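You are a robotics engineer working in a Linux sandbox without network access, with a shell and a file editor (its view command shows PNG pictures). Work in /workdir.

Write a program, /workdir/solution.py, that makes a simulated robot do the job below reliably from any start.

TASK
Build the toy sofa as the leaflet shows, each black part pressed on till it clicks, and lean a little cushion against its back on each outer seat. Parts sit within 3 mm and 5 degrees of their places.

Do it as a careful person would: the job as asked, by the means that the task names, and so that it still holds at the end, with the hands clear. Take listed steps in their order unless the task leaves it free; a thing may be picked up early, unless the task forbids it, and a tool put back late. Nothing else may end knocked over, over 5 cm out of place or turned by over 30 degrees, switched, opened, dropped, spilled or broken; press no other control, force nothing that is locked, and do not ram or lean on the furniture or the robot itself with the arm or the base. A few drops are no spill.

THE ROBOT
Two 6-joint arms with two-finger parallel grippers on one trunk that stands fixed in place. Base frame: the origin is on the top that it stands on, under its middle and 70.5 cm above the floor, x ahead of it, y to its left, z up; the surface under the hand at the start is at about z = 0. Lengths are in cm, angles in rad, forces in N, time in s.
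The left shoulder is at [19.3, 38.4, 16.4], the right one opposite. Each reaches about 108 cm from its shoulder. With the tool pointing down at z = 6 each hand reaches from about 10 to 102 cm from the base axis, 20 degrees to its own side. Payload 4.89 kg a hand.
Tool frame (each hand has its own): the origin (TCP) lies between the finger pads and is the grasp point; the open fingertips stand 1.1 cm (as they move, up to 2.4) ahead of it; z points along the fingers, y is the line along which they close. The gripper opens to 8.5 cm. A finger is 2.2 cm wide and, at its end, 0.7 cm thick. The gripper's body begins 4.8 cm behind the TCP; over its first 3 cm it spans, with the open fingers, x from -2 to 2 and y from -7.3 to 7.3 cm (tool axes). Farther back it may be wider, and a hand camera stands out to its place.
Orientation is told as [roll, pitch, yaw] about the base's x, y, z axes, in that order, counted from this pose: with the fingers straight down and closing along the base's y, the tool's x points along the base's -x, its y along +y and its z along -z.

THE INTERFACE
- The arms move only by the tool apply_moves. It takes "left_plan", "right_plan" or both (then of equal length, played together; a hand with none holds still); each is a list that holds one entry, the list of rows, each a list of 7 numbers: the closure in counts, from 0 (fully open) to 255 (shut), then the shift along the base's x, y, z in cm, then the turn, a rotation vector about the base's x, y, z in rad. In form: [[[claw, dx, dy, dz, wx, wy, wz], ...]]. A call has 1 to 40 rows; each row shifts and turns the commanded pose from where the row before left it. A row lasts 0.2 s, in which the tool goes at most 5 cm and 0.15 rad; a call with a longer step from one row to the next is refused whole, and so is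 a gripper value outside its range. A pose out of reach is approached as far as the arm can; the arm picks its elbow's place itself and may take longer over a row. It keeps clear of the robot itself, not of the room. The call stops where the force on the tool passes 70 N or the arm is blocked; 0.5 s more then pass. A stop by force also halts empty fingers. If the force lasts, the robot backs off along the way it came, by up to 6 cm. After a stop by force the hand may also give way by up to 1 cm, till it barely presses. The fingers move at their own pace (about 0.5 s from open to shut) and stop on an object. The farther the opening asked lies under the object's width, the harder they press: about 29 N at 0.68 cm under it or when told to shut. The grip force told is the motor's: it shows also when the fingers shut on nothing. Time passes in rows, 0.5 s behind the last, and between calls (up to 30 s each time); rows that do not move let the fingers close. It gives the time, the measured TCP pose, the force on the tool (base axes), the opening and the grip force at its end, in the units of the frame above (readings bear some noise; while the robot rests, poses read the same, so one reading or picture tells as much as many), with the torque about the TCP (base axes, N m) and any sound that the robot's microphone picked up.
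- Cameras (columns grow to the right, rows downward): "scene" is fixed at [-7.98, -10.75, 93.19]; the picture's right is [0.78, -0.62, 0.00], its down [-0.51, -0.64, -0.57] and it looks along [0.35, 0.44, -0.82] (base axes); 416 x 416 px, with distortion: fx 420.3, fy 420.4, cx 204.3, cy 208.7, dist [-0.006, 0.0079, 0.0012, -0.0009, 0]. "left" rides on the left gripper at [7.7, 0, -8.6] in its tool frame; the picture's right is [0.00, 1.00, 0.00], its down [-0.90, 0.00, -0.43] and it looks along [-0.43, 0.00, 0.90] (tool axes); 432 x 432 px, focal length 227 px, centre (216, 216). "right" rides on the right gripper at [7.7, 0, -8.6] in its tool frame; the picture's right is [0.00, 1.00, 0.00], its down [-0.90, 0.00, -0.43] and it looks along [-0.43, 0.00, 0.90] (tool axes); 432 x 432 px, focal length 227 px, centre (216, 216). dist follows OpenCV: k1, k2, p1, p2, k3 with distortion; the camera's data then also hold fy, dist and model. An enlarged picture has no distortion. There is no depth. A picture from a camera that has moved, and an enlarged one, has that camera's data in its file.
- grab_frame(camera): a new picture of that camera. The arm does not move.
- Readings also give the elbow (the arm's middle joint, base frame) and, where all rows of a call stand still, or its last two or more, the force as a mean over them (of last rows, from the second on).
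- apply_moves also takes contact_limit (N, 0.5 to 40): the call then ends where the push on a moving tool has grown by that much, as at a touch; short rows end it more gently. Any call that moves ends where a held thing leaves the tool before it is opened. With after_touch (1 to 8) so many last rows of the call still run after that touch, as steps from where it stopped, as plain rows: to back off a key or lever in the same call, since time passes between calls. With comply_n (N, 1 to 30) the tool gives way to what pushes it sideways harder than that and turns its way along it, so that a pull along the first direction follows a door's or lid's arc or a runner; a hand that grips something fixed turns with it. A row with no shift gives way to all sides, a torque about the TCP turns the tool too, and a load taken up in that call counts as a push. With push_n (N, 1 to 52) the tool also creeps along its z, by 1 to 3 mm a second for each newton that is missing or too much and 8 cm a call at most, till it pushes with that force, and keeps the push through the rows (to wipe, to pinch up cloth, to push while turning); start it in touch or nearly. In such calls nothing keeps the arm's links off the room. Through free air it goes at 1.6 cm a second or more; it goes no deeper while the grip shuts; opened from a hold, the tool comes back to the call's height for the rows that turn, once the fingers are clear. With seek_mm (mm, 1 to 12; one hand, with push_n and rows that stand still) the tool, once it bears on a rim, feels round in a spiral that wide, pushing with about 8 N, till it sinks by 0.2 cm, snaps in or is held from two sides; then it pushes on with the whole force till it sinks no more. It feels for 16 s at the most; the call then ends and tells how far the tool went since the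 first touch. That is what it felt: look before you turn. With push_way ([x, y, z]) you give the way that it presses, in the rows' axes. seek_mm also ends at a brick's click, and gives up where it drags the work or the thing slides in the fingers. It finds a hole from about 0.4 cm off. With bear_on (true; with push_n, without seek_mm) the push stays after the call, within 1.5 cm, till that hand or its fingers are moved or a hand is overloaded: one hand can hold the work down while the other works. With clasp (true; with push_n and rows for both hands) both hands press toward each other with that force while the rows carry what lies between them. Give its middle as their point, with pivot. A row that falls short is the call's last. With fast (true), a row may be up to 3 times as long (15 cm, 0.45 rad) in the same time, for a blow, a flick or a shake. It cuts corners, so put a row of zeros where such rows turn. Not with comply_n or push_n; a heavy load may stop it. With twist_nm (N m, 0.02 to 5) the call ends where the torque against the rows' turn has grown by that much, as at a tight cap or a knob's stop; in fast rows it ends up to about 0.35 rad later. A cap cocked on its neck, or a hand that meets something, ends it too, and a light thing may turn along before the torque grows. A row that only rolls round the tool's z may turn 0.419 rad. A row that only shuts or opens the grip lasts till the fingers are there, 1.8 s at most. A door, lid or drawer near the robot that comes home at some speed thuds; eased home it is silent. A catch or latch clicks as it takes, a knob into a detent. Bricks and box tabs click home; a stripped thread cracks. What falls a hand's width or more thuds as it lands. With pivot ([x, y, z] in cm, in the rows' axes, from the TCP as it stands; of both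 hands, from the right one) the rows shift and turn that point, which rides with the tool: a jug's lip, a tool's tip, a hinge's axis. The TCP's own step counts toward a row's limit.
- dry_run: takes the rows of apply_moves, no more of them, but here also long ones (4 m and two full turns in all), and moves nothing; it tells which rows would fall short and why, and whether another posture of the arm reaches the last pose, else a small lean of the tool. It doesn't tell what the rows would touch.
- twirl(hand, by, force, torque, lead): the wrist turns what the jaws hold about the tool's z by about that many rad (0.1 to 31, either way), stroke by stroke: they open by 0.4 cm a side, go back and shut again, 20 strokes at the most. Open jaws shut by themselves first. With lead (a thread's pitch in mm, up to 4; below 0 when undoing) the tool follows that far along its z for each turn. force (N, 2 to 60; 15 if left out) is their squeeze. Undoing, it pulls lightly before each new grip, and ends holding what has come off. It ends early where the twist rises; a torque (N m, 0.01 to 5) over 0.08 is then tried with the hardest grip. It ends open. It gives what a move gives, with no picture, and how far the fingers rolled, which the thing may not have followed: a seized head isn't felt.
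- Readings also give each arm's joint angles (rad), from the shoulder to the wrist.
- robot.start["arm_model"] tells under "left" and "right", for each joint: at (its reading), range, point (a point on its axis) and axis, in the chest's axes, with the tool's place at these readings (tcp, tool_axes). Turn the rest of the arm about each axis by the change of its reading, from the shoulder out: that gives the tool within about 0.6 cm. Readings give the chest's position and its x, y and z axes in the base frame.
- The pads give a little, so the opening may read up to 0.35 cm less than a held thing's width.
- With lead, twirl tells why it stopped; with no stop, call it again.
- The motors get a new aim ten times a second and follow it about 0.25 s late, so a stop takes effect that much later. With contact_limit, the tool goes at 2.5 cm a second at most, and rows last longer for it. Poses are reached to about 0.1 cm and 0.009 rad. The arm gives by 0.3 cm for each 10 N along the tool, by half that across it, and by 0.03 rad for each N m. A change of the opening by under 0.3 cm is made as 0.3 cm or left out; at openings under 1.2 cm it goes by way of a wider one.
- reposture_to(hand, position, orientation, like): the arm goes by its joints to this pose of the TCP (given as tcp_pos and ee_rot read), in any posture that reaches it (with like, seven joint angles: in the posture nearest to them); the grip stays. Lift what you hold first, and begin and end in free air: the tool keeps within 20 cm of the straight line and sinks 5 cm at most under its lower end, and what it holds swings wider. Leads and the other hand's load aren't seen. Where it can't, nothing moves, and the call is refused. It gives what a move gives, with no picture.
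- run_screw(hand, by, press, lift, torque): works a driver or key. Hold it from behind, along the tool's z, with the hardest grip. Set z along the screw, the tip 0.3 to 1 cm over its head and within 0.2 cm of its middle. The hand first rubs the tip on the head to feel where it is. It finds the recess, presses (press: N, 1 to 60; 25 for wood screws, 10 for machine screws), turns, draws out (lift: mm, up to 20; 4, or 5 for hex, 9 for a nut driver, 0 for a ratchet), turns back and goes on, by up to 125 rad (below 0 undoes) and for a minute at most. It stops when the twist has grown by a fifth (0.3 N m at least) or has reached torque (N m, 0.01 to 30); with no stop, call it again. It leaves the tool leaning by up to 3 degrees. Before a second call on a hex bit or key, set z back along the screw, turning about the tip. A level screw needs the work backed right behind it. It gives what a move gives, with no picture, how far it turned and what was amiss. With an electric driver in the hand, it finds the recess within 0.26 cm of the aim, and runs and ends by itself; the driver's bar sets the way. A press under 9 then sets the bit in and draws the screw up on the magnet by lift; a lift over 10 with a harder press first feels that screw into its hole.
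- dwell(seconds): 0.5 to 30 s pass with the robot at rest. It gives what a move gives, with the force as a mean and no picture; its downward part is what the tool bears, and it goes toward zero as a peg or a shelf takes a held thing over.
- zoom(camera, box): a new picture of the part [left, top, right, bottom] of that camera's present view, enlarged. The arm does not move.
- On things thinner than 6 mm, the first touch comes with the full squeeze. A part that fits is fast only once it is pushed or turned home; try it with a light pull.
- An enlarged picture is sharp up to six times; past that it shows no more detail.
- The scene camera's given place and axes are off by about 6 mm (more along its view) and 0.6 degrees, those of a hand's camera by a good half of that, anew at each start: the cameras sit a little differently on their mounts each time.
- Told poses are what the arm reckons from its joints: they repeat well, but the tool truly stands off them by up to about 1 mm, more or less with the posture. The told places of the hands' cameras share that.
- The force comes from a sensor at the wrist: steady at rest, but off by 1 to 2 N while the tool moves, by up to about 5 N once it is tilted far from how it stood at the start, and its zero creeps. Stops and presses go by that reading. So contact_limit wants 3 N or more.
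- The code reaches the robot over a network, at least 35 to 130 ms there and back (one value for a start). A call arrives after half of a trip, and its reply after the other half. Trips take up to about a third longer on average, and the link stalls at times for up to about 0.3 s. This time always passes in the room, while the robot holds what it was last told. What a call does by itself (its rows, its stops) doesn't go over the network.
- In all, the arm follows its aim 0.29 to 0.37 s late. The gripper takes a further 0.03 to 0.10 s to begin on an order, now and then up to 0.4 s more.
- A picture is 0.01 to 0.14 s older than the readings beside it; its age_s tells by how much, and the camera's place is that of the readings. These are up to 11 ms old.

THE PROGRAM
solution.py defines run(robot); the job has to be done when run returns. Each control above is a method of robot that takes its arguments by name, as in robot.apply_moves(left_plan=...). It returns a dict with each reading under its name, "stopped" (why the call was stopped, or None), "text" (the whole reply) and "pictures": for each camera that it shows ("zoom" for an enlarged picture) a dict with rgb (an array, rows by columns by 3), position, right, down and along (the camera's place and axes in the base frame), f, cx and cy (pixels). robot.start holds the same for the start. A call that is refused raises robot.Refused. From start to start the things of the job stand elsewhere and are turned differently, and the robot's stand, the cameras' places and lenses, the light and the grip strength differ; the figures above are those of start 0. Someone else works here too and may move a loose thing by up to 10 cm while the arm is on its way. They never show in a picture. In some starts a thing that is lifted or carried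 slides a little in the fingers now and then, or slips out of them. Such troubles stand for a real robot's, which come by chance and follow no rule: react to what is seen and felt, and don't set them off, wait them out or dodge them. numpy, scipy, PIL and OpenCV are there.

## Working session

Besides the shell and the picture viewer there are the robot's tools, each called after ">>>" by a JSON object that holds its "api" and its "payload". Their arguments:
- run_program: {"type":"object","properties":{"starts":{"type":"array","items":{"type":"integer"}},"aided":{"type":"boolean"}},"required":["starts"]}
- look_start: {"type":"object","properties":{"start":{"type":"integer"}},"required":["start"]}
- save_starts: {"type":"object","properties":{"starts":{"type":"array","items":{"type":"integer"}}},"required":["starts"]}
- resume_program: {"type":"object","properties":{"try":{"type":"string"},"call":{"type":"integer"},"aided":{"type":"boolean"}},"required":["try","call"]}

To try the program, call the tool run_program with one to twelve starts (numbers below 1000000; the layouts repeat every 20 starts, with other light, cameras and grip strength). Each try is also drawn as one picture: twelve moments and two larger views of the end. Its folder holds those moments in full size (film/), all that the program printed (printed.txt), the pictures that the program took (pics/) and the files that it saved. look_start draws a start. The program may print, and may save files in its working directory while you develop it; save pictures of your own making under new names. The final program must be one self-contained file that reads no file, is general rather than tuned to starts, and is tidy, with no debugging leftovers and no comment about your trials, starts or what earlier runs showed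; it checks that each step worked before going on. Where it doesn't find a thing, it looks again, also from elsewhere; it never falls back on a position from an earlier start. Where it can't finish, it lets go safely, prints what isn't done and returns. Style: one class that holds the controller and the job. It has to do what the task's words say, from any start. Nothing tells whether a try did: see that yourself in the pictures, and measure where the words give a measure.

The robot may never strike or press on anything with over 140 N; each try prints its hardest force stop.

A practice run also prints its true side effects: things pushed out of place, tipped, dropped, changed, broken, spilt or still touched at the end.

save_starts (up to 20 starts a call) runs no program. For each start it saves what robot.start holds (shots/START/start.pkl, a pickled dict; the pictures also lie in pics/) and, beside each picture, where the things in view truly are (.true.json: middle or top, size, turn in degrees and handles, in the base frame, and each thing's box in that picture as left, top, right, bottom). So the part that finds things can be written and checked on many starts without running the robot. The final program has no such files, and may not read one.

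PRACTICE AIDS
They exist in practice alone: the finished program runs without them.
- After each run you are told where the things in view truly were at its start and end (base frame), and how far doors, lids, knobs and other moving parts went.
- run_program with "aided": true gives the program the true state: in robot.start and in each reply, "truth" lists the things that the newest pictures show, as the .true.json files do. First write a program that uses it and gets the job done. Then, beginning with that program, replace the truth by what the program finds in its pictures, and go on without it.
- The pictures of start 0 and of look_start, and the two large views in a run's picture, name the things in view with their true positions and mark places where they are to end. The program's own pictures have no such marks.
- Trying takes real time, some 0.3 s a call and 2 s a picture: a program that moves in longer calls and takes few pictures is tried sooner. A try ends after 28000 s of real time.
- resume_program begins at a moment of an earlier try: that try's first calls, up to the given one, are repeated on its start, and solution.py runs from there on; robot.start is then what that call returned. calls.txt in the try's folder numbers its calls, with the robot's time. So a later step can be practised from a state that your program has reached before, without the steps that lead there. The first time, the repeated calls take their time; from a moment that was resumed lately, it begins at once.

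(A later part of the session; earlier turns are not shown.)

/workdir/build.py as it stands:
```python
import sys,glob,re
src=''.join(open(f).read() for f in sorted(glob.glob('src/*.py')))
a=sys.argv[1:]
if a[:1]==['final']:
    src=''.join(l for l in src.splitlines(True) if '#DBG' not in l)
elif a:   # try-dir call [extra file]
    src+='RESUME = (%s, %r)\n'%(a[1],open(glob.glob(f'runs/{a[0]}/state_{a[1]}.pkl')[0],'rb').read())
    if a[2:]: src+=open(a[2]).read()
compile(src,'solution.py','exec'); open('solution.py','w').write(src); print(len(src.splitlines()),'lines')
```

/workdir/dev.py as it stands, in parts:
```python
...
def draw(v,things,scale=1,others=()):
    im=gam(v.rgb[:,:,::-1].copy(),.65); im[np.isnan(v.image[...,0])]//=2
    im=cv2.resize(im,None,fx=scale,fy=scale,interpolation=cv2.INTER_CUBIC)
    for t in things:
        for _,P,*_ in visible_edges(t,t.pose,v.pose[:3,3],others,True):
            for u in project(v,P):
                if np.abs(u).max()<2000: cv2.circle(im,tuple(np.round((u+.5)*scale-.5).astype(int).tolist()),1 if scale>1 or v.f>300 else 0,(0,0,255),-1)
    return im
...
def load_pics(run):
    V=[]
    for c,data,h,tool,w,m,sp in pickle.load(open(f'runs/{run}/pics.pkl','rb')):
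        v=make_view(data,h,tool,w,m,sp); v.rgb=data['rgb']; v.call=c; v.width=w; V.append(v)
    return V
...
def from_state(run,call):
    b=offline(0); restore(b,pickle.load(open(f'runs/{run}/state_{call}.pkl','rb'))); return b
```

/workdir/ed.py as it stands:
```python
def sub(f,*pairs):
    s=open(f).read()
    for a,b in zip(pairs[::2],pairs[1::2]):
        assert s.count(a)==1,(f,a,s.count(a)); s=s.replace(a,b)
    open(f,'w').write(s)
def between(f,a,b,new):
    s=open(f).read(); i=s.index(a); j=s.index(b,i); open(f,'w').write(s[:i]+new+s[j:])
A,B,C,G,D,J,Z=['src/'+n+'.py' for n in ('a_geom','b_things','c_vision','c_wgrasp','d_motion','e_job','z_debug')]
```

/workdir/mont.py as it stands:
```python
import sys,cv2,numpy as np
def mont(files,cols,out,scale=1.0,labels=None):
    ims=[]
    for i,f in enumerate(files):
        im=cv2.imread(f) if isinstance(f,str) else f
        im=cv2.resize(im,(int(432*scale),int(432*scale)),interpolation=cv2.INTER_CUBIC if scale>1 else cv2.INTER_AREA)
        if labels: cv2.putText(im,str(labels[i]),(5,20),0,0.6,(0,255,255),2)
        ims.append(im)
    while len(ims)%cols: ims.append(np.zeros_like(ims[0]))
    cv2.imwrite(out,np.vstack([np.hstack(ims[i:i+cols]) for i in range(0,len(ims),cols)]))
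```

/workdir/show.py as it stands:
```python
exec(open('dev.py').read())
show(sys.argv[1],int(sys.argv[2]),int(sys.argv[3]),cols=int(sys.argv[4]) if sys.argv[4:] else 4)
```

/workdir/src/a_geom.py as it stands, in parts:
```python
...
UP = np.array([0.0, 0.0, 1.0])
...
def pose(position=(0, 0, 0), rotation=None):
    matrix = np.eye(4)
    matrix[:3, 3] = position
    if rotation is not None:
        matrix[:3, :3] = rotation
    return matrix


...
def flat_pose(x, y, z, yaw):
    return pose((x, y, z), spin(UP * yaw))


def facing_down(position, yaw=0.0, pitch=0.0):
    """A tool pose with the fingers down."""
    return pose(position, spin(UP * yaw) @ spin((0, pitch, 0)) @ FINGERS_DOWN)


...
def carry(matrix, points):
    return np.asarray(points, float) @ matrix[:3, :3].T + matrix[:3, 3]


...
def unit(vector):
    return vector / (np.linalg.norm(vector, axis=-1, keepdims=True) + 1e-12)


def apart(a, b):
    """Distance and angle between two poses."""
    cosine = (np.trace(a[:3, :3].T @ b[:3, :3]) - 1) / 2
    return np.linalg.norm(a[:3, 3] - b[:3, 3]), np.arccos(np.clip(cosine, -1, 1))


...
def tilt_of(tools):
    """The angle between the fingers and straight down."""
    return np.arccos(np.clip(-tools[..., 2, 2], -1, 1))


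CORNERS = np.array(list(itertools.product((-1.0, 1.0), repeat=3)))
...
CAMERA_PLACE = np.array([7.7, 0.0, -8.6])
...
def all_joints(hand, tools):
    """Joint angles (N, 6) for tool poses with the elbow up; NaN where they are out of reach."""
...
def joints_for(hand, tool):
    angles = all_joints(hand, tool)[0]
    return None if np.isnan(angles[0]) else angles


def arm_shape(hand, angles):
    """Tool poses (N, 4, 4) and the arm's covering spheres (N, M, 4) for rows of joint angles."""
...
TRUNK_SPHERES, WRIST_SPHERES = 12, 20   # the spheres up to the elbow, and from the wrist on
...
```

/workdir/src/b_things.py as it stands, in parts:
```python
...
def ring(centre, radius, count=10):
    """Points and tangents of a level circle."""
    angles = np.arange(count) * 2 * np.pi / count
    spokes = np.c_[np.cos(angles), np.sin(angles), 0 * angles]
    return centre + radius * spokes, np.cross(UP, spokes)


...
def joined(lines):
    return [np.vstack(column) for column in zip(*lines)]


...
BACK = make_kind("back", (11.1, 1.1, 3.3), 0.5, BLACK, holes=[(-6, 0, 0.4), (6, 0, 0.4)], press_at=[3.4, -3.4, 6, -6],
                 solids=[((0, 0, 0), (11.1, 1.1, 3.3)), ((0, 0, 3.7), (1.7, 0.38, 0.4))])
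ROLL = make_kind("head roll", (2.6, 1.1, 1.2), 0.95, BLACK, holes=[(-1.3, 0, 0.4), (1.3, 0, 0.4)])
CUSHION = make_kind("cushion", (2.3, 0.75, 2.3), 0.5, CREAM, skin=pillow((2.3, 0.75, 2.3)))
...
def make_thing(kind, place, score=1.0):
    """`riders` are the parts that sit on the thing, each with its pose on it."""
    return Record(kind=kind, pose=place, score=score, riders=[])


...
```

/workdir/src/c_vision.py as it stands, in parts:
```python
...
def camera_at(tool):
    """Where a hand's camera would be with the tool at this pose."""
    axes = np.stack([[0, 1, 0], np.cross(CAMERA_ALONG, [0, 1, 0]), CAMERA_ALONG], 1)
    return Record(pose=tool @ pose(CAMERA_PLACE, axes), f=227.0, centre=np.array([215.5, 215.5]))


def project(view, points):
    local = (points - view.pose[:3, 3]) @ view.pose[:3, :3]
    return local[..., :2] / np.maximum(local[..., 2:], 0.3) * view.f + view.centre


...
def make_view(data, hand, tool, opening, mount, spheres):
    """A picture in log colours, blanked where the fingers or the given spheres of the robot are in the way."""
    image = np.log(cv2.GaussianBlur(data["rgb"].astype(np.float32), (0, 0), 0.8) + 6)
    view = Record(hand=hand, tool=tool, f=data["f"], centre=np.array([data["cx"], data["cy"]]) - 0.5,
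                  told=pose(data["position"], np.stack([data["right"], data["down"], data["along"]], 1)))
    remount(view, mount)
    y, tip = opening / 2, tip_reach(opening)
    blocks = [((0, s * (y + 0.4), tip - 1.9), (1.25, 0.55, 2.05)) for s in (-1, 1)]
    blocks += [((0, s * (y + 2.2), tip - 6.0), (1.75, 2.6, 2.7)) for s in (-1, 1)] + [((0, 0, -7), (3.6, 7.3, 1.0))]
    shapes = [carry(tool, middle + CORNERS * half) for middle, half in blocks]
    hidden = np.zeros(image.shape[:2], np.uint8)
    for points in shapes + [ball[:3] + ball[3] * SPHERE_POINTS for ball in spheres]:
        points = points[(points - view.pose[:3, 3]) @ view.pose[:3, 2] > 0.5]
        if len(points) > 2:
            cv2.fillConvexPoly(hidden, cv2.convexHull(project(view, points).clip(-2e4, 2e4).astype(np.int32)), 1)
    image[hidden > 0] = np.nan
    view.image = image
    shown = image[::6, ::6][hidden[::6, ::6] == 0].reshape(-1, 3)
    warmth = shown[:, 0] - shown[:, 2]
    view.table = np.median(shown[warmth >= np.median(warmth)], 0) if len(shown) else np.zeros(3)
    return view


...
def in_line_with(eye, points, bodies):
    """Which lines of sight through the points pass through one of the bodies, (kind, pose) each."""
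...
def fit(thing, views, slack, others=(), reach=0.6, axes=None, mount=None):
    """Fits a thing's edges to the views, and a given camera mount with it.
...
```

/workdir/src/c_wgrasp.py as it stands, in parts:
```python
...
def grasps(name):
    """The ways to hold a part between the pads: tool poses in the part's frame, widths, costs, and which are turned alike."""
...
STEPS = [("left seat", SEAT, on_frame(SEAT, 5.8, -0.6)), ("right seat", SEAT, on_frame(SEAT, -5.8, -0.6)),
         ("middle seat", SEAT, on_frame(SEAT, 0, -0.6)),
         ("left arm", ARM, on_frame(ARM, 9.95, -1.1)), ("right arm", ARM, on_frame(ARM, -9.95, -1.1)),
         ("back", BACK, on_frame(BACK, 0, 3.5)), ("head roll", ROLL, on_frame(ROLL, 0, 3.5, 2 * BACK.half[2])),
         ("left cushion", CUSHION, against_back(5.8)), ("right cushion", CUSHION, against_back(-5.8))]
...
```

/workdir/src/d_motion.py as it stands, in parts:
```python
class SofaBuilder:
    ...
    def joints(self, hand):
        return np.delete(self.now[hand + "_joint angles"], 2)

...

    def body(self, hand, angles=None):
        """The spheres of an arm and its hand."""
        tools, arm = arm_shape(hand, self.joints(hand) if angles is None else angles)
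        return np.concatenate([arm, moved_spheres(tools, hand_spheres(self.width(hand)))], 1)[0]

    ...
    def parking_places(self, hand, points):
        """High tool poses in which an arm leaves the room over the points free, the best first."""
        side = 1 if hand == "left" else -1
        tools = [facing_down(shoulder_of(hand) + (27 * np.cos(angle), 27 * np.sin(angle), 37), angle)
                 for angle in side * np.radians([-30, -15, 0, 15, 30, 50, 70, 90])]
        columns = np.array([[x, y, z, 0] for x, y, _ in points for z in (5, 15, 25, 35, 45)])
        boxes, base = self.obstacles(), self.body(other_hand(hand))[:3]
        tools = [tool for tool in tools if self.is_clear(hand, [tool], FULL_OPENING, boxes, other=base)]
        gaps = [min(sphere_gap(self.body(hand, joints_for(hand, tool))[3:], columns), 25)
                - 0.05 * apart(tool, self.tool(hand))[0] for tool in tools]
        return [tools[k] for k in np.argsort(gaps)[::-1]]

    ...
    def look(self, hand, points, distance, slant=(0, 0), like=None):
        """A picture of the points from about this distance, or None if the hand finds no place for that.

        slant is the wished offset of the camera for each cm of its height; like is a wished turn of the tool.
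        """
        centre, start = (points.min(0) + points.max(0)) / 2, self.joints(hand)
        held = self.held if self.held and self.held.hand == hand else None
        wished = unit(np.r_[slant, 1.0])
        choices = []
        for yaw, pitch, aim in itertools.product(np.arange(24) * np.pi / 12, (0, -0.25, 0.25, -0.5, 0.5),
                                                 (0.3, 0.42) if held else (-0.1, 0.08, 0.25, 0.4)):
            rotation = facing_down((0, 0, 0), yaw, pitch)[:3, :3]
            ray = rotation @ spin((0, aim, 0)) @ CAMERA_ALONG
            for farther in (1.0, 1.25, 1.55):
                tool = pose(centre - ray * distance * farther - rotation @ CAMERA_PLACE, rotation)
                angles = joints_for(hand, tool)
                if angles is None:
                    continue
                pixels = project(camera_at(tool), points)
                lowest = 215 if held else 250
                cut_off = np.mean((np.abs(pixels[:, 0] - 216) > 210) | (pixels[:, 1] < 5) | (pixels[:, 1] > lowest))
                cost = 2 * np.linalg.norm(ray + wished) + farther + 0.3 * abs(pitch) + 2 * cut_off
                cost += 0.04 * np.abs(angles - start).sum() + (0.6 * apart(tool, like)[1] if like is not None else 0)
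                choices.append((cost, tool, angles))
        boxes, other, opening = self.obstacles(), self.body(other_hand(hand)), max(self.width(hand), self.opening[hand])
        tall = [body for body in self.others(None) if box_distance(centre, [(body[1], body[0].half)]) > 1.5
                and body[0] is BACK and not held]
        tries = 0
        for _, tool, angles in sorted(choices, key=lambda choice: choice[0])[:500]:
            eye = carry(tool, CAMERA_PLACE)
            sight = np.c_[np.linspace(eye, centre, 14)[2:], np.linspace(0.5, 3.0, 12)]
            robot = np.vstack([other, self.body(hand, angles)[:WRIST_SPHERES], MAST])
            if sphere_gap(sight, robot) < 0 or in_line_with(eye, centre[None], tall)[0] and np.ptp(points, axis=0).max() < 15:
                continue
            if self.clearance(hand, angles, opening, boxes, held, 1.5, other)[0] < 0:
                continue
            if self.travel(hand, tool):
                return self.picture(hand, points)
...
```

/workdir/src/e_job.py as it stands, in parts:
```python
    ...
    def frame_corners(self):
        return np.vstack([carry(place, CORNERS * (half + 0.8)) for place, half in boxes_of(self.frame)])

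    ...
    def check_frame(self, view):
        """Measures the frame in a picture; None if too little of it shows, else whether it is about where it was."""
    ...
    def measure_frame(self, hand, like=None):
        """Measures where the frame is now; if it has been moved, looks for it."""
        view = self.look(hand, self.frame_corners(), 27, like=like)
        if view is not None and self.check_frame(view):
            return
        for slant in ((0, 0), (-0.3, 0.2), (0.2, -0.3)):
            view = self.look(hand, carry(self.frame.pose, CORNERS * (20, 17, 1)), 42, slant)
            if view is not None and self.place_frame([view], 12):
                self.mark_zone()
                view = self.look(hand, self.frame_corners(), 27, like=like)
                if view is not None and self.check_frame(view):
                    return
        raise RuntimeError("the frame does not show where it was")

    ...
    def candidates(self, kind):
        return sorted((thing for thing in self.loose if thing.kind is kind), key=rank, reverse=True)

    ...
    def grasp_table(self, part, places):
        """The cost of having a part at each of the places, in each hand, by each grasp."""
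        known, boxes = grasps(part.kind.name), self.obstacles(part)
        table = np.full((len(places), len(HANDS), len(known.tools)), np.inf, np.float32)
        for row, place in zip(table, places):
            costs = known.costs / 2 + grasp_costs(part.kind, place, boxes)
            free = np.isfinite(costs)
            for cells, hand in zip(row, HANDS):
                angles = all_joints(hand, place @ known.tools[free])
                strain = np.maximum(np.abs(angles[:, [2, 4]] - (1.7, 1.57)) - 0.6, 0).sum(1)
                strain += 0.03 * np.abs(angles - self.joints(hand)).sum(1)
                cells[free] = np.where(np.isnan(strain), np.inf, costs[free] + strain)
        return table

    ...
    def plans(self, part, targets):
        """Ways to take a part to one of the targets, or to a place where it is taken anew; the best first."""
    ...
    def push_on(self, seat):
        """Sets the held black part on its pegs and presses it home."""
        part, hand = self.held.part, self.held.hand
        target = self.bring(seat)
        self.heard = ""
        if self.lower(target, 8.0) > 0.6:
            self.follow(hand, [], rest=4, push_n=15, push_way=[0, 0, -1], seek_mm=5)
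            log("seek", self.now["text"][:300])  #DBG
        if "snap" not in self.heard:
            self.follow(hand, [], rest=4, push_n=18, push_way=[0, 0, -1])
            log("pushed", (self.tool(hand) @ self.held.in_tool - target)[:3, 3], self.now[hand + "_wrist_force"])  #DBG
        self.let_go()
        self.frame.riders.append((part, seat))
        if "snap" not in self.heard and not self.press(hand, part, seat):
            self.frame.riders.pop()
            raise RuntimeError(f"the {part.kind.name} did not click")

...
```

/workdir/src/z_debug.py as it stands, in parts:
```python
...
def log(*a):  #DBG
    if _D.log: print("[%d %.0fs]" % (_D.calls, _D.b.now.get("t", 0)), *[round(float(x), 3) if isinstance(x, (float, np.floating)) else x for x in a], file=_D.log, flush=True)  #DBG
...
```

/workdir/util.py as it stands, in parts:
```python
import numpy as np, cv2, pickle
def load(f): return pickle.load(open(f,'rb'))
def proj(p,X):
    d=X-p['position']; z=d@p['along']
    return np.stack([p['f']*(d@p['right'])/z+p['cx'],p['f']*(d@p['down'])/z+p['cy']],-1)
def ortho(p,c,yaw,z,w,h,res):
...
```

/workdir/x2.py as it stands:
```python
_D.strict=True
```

View /workdir/v/a.png

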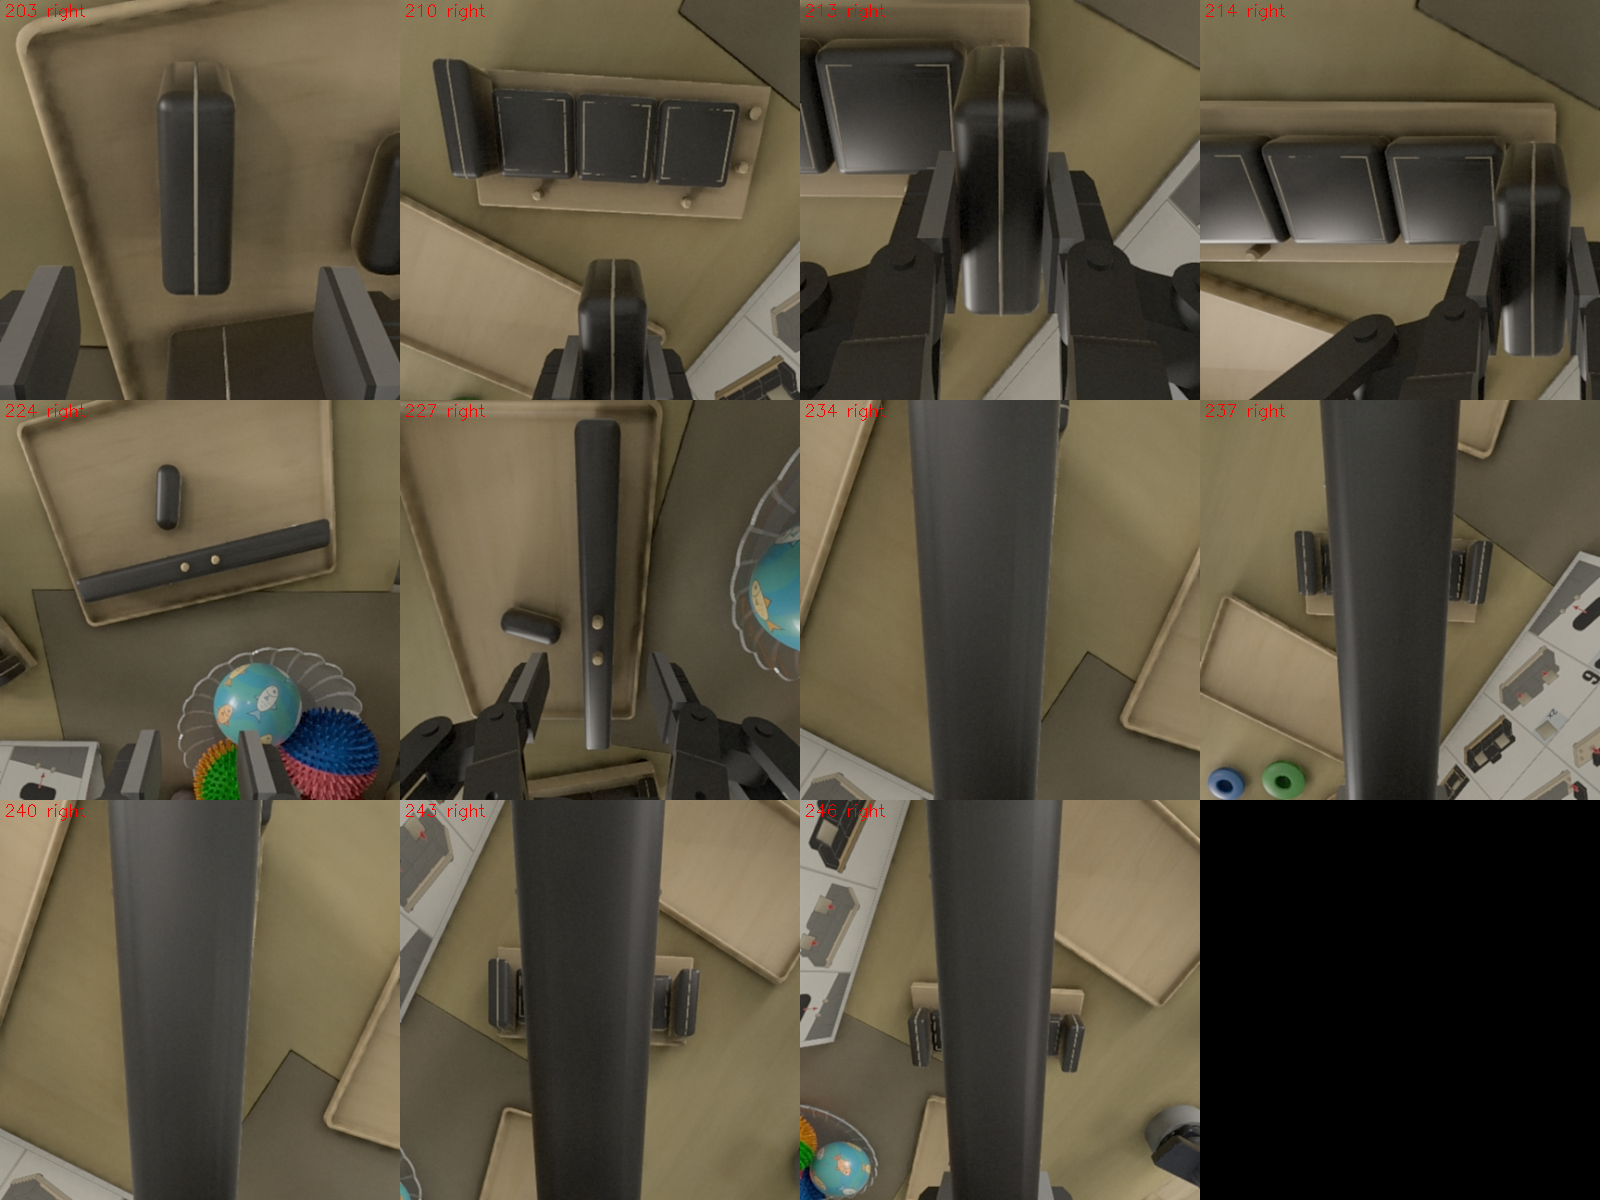

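View /workdir/v/b.png

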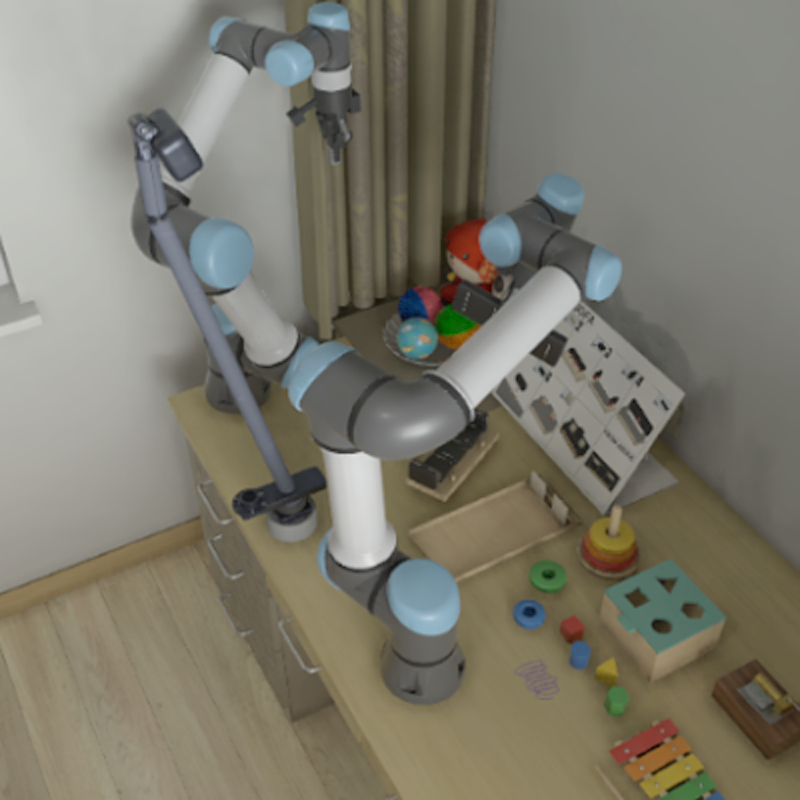

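```bash
cd /workdir; python3 - <<'E'
exec(open('ed.py').read())
between(C,'    blocks = [((0, s * (y + 0.4)','    hidden = np.zeros','''    pad, knuckle = (0, y + 0.4, tip - 1.9) + CORNERS * (1.25, 0.55, 2.05), (0, y + 0.8, tip - 2.4) + CORNERS * (0.9, 0.8, 1.9)
    outer = np.vstack([(0, y + 1.7, tip - 4.7) + CORNERS * (1.6, 1.8, 1.3), (0, 5.5, -8) + CORNERS * (1.6, 1.8, 1)])
    inner = np.vstack([(0, y + 0.75, tip - 5) + CORNERS * (2.1, 0.85, 0.9), (0, 1.6, -8) + CORNERS * (2.1, 0.8, 0.5)])
    shapes = [carry(tool, shape * (1, side, 1)) for side in (-1, 1)
              for shape in (pad, knuckle, outer, inner, (0, 2, -6.5) + CORNERS * (2.1, 2, 1.7))]
''')
between(D,'        centre, start = (points.min(0)','        boxes, other, opening =','''        centre, start = (points.min(0) + points.max(0)) / 2, self.joints(hand)
        held = self.held if self.held and self.held.hand == hand else None
        aims = itertools.product((0.3, 0.42), (0, -0.4, 0.4)) if held else [(aim, 0) for aim in (-0.1, 0.08, 0.25, 0.4)]
        rays = [camera_at(np.eye(4)).pose[:3, :3] @ unit(np.array([aside, -np.tan(aim), 1])) for aim, aside in aims]
        turns = [facing_down(UP, yaw, pitch)[:3, :3]
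                 for yaw in np.arange(24) * np.pi / 12 for pitch in (0, -0.25, 0.25, -0.5, 0.5)]
        tools, costs = [], []
        for turn, ray, farther in itertools.product(turns, rays, (1.0, 1.25, 1.55)):
            tools.append(pose(centre - turn @ (ray * distance * farther + CAMERA_PLACE), turn))
            costs.append(2 * np.linalg.norm(turn @ ray + unit(np.r_[slant, 1.0])) + farther
                         + (0.6 * apart(tools[-1], like)[1] if like is not None else 0))
        tools = np.array(tools)
        local = (points - tools[:, None, :3, 3]) @ tools[:, :3, :3]
        u, v = project(camera_at(np.eye(4)), local).transpose(2, 0, 1)
        hidden = (np.abs(u - 216) > 210) | (v < 5) | (v > 250)
        if held:
            hidden |= in_line_with(CAMERA_PLACE, local.reshape(-1, 3), [(held.part.kind, held.in_tool)]).reshape(u.shape)
        postures = all_joints(hand, tools)
        costs += 2 * hidden.mean(1) + 0.3 * tilt_of(tools) + 0.04 * np.abs(postures - start).sum(1)
        costs += self.curtain_cost(hand, postures)
''')
sub(D,'''        for _, tool, angles in sorted(choices, key=lambda choice: choice[0])[:500]:
''','''        best = np.argsort(costs)[:min(500, np.isfinite(costs).sum())]
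        for tool, angles in zip(tools[best], postures[best]):
''','''    def body(self, hand''','''    def curtain_cost(self, hand, angles):
        """For rows of joint angles: grows as the wrist comes near where the curtain hangs."""
        wrist = arm_shape(hand, angles)[1][:, WRIST_SPHERES:]
        return 0.2 * np.minimum(wrist[..., 0] - 13, wrist[..., 1] + 2 - self.left_end).max(1).clip(0)

    def body(self, hand''','''(27 * np.cos(angle), 27 * np.sin(angle), 37), angle)
                 for angle in side * np.radians([-30, -15, 0, 15, 30, 50, 70, 90])]''','''(24 * np.cos(angle), 24 * np.sin(angle), 39), angle)
                 for angle in side * np.radians([-60, -45, -20, 10, 35, 60, 90])]''',
'''- 0.05 * apart(tool, self.tool(hand))[0] for tool in tools]''','''- 0.05 * apart(tool, self.tool(hand))[0] - 50 * self.curtain_cost(hand, joints_for(hand, tool))[0]
                for tool in tools]''')
sub(J,'''                strain += 0.03 * np.abs(angles - self.joints(hand)).sum(1)
''','''                strain += 0.03 * np.abs(angles - self.joints(hand)).sum(1) + self.curtain_cost(hand, angles)
''','''            log("seek", self.now["text"][:300])  #DBG''','''            log("seek", (self.tool(hand) @ self.held.in_tool - target)[:3, 3], [l[:200] for l in self.now["text"].splitlines() if "since" in l or "first touch" in l])  #DBG''')
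E
cat > t9.py <<'E'
exec(open('dev.py').read())
ims=[]
for run,cs in (('012_start4',(203,213,227)),('011_start4',(168,191)),('009_start4',(138,11))):
    V={v.call:v for v in load_pics(run)}; ims+=[draw(V[c],[]) for c in cs]
ims.append(ims[0]*0); cv2.imwrite('v/a.png',np.vstack([np.hstack(ims[:4]),np.hstack(ims[4:])]))
E
python3 t9.py
```

```text
(no output)
```

View /workdir/v/a.png

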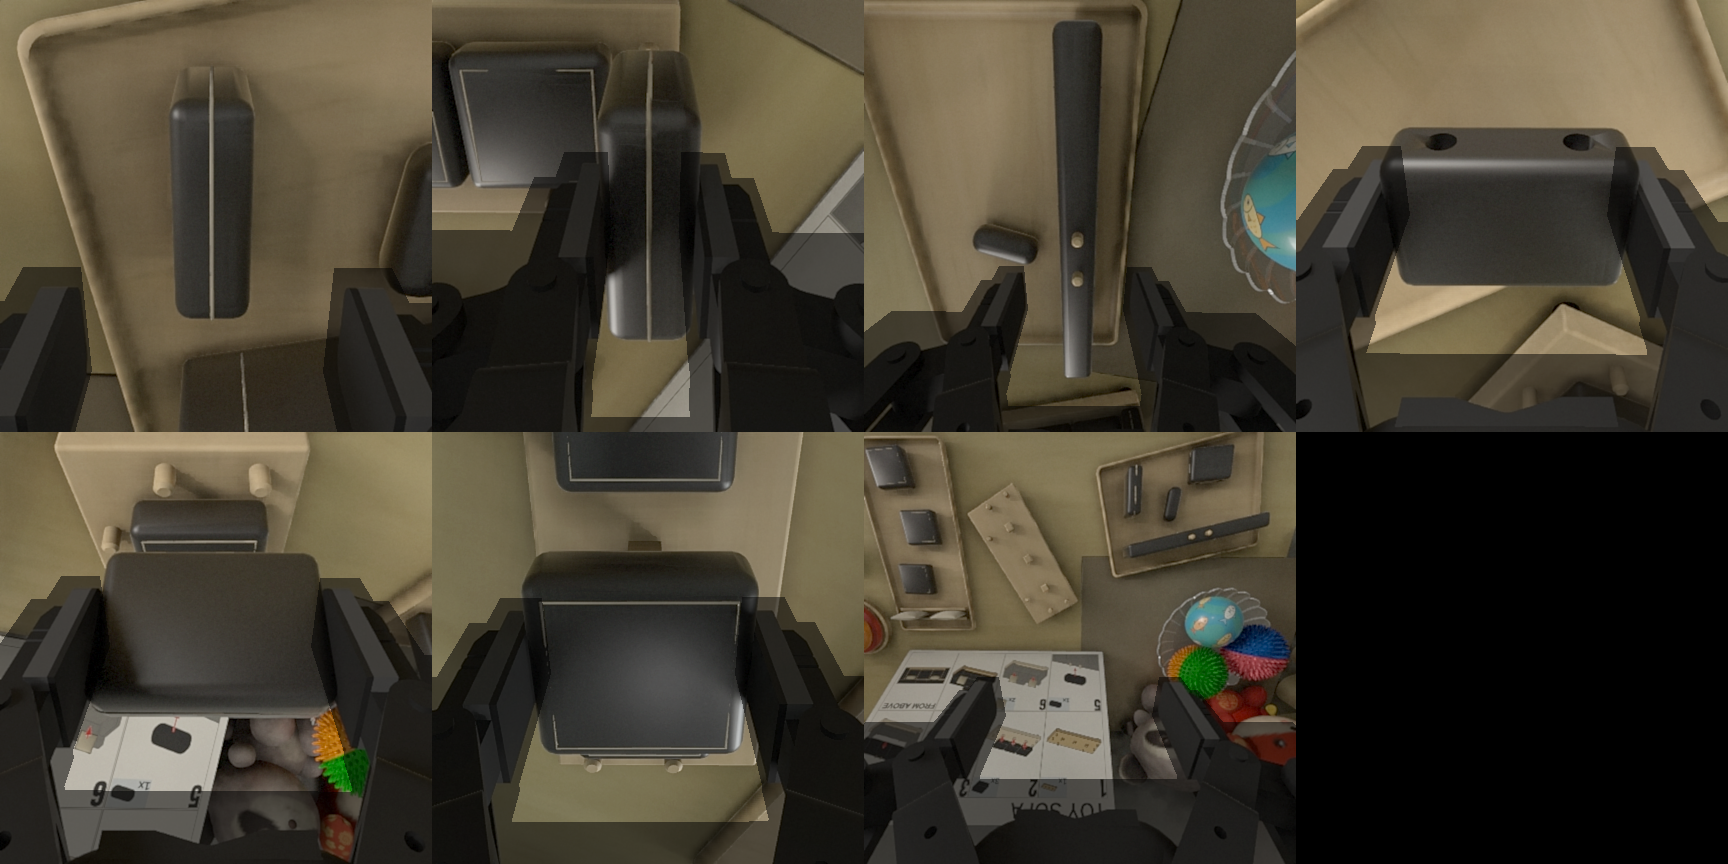

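```bash
cd /workdir; python3 - <<'E'
exec(open('ed.py').read())
sub(B,'''((0, 0, 3.7), (1.7, 0.38, 0.4))])''','''((0, 0, 3.7), (1.7, 0.38, 0.4))],
                 lines=joined([np.multiply(ring((x, 0, 3.95), 0.39), [[[1]], [[-1]]]) for x in (-1.3, 1.3)]))''')
sub(J,'''        view = self.look(hand, self.frame_corners(), 27, like=like)
        if view is not None and self.check_frame(view):
            return
''','''        view = self.look(hand, self.frame_corners(), 27, like=like)
        if view is not None and self.check_frame(view):
            return
''')
E
cat > t9.py <<'E'
exec(open('dev.py').read())
V={v.call:v for v in load_pics('012_start4')}; t=make_thing(BACK,flat_pose(33.26,27.09,3.8,np.arctan2(-.98,.22))); r=fit(t,[V[227]],(.3,.3,.05,.01,.01,.05)); print(r); t.pose=r.pose
cv2.imwrite('v/a.png',draw(V[227],[t],3)[550:950,450:850])
E
python3 t9.py; python3 build.py 012_start4 219 x2.py
```

```text
namespace(pose=array([[ 0.22,  0.98, -0.  , 33.26],
       [-0.98,  0.22,  0.  , 27.18],
       [ 0.  , -0.  ,  1.  ,  3.79],
       [ 0.  ,  0.  ,  0.  ,  1.  ]]), count=93.39999999999999, share=0.9850107066381157, doubt=array([0.04, 0.07, 0.05, 0.01, 0.01, 0.  ]))
1601 lines
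```

View /workdir/v/a.png

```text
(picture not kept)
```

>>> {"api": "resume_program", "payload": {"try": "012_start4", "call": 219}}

```text
start 4: the program ran to its end; ended at 526 s after 81 calls; force stops 0; side effects: none; picture: runs/013_start4/film.png
truly, at the start (base frame, cm): toy sofa frame middle [37.0, -1.6, 1.8], turned -151.0 degrees; toy cushion middle [47.1, -17.4, 2.8], turned -89.0 degrees; toy cushion middle [47.2, -24.8, 2.8], turned -89.0 degrees; toy sofa seat middle [23.1, -22.8, 1.5], turned -85.0 degrees; toy sofa seat middle [31.8, -19.9, 1.5], turned -88.0 degrees; toy sofa seat middle [40.5, -22.6, 1.5], turned -91.0 degrees; toy sofa arm middle [22.3, 29.5, 1.6], turned 178.0 degrees; toy sofa arm middle [26.7, 16.9, 2.8], turned -87.0 degrees; toy sofa back middle [33.2, 27.1, 4.2], turned -77.0 degrees; toy head roll middle [27.9, 24.1, 1.7], turned -5.0 degrees; yellow stacking ring middle [50.0, -37.5, 6.1], turned -90.0 degrees; grey plush raccoon middle [71.9, 27.6, 9.0]; green and orange spiky ball middle [57.9, 31.9, 5.9], turned 11.0 degrees; toy sofa leaflet middle [65.2, -7.8, 13.3], turned -90.0 degrees; orange stacking ring middle [50.0, -37.5, 4.3], turned -90.0 degrees; teal fish ball middle [47.8, 33.4, 5.2], turned -90.0 degrees
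truly, at the end (base frame, cm): toy sofa frame middle [36.9, -1.3, 1.8], turned -152.0 degrees; toy cushion middle [32.3, -5.1, 6.6], turned -152.0 degrees; toy cushion middle [47.2, -24.8, 2.8], turned -89.0 degrees; toy sofa seat middle [36.6, -0.8, 3.4], turned -62.0 degrees; toy sofa seat middle [41.7, 1.9, 3.4], turned -61.0 degrees; toy sofa seat middle [31.5, -3.5, 3.4], turned -61.0 degrees; toy sofa arm middle [27.6, -5.1, 4.7], turned -151.0 degrees; toy sofa arm middle [45.2, 4.3, 4.7], turned -152.0 degrees; toy sofa back middle [38.5, -4.4, 6.1], turned 28.0 degrees; toy head roll middle [38.5, -4.4, 10.2], turned 28.0 degrees; toy sofa leaflet middle [65.2, -7.8, 13.3], turned -90.0 degrees; yellow stacking ring middle [50.0, -37.5, 6.1], turned -90.0 degrees; orange stacking ring middle [50.0, -37.5, 4.3], turned -90.0 degrees; red stacking ring middle [50.0, -37.5, 2.5], turned -90.0 degrees; ring stacker middle [50.0, -37.5, 7.2], turned -90.0 degrees; tray of sofa seats middle [34.7, -21.2, 0.8], turned -89.0 degrees
truly, parts that move: left birch drawer slides from 0 (shut) to 304 (open) mm: 0 at the start, 0 to 0 on the way, 0 at the end; top grey drawer slides from 0 (shut) to 296 (open) mm: 0 at the start, 0 to 0 on the way, 0 at the end
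Mishap: no way was found to take the cushion.
e "solution.py", line 1598, in resumed
    checkpoint(b, name); assert b.do_step(kind, seats)  #DBG
                                ~~~~~~~~~^^^^^^^^^^^^^
  File "solution.py", line 1524, in do_step
    plan = self.take(part, targets)
  File "solution.py", line 1349, in take
    raise RuntimeError(f"no way was found to take the {part.kind.name}")
RuntimeError: no way was found to take the cushion
```

```bash
cd /workdir; cat runs/013*/log.txt | cut -c1-200
```

```text
[219 401s] ===== back
[224 406s] stock [33.1  27.15] ba2(33.2,27.1,3.8)1.00 he2(28.0,24.0,1.7)0.88 cu2(47.3,-17.3,2.8)0.87 cu2(47.3,-24.7,2.8)0.85
[224 406s] inspected back [33.25 27.15  3.8 ] top [-0.  0.  1.] x [ 0.22 -0.98  0.  ] proof 0.0 score 0.999
[226 411s] plan right cost 1.676 width 2.2 grasp [-0.    0.    2.07] [ 0.  0. -1.] tilts 0.0 0.0 to [38.62 -4.32  5.7 ]
[227 411s] hover 93.4 0.944 [ 0.02  0.08 -0.01] 0.208
[230 417s] gripped 2.2 39.7 [0.4, -0.5, -0.6] [-0.01  0.02  0.03]
[234 424s] check frame 267.4 0.87 [-0.27 -0.03 -0.  ] 0.072 [0.04 0.03 0.  ]
[237 426s] in hand 29.6 [0.9, 0.9] [-0.03  0.03 -0.01] [0.34 0.55 0.37] [0.13 0.06 0.1  0.02 0.03 0.01] 2.2
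[238 426s] check frame 116.0 0.97 [ 0.24 -0.04 -0.  ] 0.281 [0.03 0.04 0.01]
[240 430s] lowered [-0.06 -0.01  1.07] [-0.4, -0.2, -0.8] stopped in row 7 (right hand): the force on the tool changed by as much as was asked; the commanded pose now lies on the row's line, as far al
[241 434s]   > stopped in row 4 (right hand): it sank and bears again, or is held from two sides; the commanded pose is now t snap
[241 434s] seek [-0.2  -0.07 -0.04] ['the right tool went since the first touch: [-0.1, 0.0, -1.04]']
[243 437s] ===== head roll
[246 441s] stock [27.99 24.05] he2(28.1,24.1,1.7)0.89 cu2(47.3,-17.3,2.8)0.87 cu2(47.3,-24.7,2.8)0.85
[252 450s] inspected head roll [28.06 24.13  1.7 ] top [0. 0. 1.] x [ 1.  -0.1 -0. ] proof 0.0 score 0.893
[254 455s] plan right cost 1.963 width 2.2 grasp [-0.    0.    1.67] [ 0.  0. -1.] tilts 0.0 0.0 to [38.6  -4.38 10.2 ]
[255 455s] hover 41.0 1.0 [-0.09  0.03 -0.  ] 0.321
[258 460s] gripped 2.2 39.4 [0.0, -1.2, 1.7] [0.1  0.   0.05]
[262 466s] check frame 190.8 0.91 [-0.11 -0.01 -0.01] 0.119 [0.05 0.03 0.  ]
[265 468s] in hand 3.2 [0.11, 0.13] [0.04 0.01 0.03] [ 0.01 -0.01 -0.03] [0.12 0.07 0.13 0.02 0.05 0.02] 2.2
[266 468s] check frame 164.6 0.9 [ 0.12  0.02 -0.01] 0.099 [0.03 0.03 0.  ]
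[268 473s] lowered [-0.03 -0.    0.79] [0.3, -0.1, -0.4] stopped in row 9 (right hand): the force on the tool changed by as much as was asked; the commanded pose now lies on the row's line, as far alo
[269 477s]   > stopped in row 4 (right hand): it sank and bears again, or is held from two sides; the commanded pose is now t snap
[269 477s] seek [-0.09 -0.07  0.01] ['the right tool went since the first touch: [-0.06, -0.05, -0.77]']
[271 481s] ===== left cushion
[274 483s] stock [ 47.25 -17.26] cu2(47.2,-17.3,2.8)1.00 cu2(47.3,-24.7,2.8)0.85
[274 483s] inspected cushion [ 47.19 -17.28   2.8 ] top [-0.  0.  1.] x [ 0.01 -1.    0.  ] proof 0.0 score 0.996
[278 494s] plan left cost 4.037 width 4.6 grasp [ 0.   -1.36  2.36] [ 0.    0.5  -0.87] tilts 0.524 0.224 to [32.3  -4.85  6.82]
[279 494s] hover 44.0 0.955 [-0.22 -0.03 -0.02] 0.153
[282 500s] gripped 4.6 34.6 [-2.5, 1.3, 0.4] [-0.01 -0.05  0.02]
[286 505s] check frame 245.6 0.91 [-0.21  0.02 -0.01] 0.117 [0.04 0.03 0.  ]
[289 508s] in hand 11.0 [0.55, 0.55] [ 0.07 -0.    0.07] [-0.12 -0.43  0.13] [0.11 0.08 0.12 0.02 0.05 0.02] 4.6
[290 508s] check frame 116.0 0.84 [ 0.04  0.01 -0.  ] 0.035 [0.03 0.03 0.01]
[292 513s] lowered [-0.04  0.05 -0.18] [-0.9, 0.7, 0.6] stopped in row 12 (left hand): the force on the tool changed by as much as was asked; the commanded pose now lies on the row's line, as far alon
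[294 517s] ===== right cushion
[299 526s] stock [ 47.34 -24.67] cu2(47.3,-24.7,2.8)1.00
[299 526s] inspected cushion [ 47.31 -24.72   2.8 ] top [ 0. -0.  1.] x [ 0.01 -1.   -0.  ] proof 0.0 score 1.0
[299 526s] MISHAP no way was found to take the cushion
[299 526s] Traceback (most recent call last):
  File "solution.py", line 1590, in debug_run
    resumed(b)  #DBG
    ~~~~~~~^^^
  File "solution.py", line 1598, in resumed
    checkpoint(b, name); assert b.do_step(kind, seats)  #DBG
                                ~~~~~~~~~^^^^^^^^^^^^^
  File "solution.py", line 1524, in do_step
    plan = self.take(part, targets)
  File "solution.py", line 1349, in take
    raise RuntimeError(f"no way was found to take the {part.kind.name}")
RuntimeError: no way was found to take the cushion

[299 526s] end; cpu 7.44 pics 18
```

```bash
cd /workdir; python3 show.py 013_start4 234 299; cat > t9.py <<'E'
exec(open('dev.py').read())
b=from_state('013_start4',294); part=b.candidates(CUSHION)[0]; print(part.pose,[t.pose[:3,3] for t in b.trays])
known=grasps('cushion'); T=[b.frame.pose@s for s in STEPS[-1][2]]
tab=b.grasp_table(part,[part.pose]+T); print(np.isfinite(tab).sum(2))
for k in np.argsort(tab[0].min(0))[:6]: print(tab[0,:,k],known.widths[k],known.tools[k][:3,3],known.tools[k][:3,2])
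print(next(b.plans(part,T),None))
E
python3 t9.py
```

```text
[[ -0.01  -1.    -0.    47.34]
 [  1.    -0.01  -0.   -24.67]
 [  0.    -0.     1.     2.8 ]
 [  0.     0.     0.     1.  ]] [array([ 34.63, -21.19,   1.4 ]), array([28.14, 26.03,  1.2 ])]
[[1321 1265]
 [   6    6]
 [   6    6]
 [   6    6]
 [   6    6]
 [   6    6]
 [   6    6]
 [   6    6]
 [   6    6]]
[0.13 0.18] 4.6 [0.   0.   1.24] [ 0. -0. -1.]
[0.14 0.19] 4.6 [0.   0.   1.44] [ 0. -0. -1.]
[0.16 0.23] 1.5 [-0.    0.    1.49] [ 0.  0. -1.]
[0.16 0.23] 1.5 [-0.    0.    1.69] [ 0.  0. -1.]
[0.18 0.16] 1.5 [-0.    0.    1.49] [ 0.  0. -1.]
[0.17 0.24] 1.5 [-0.    0.    1.89] [ 0.  0. -1.]
None
```

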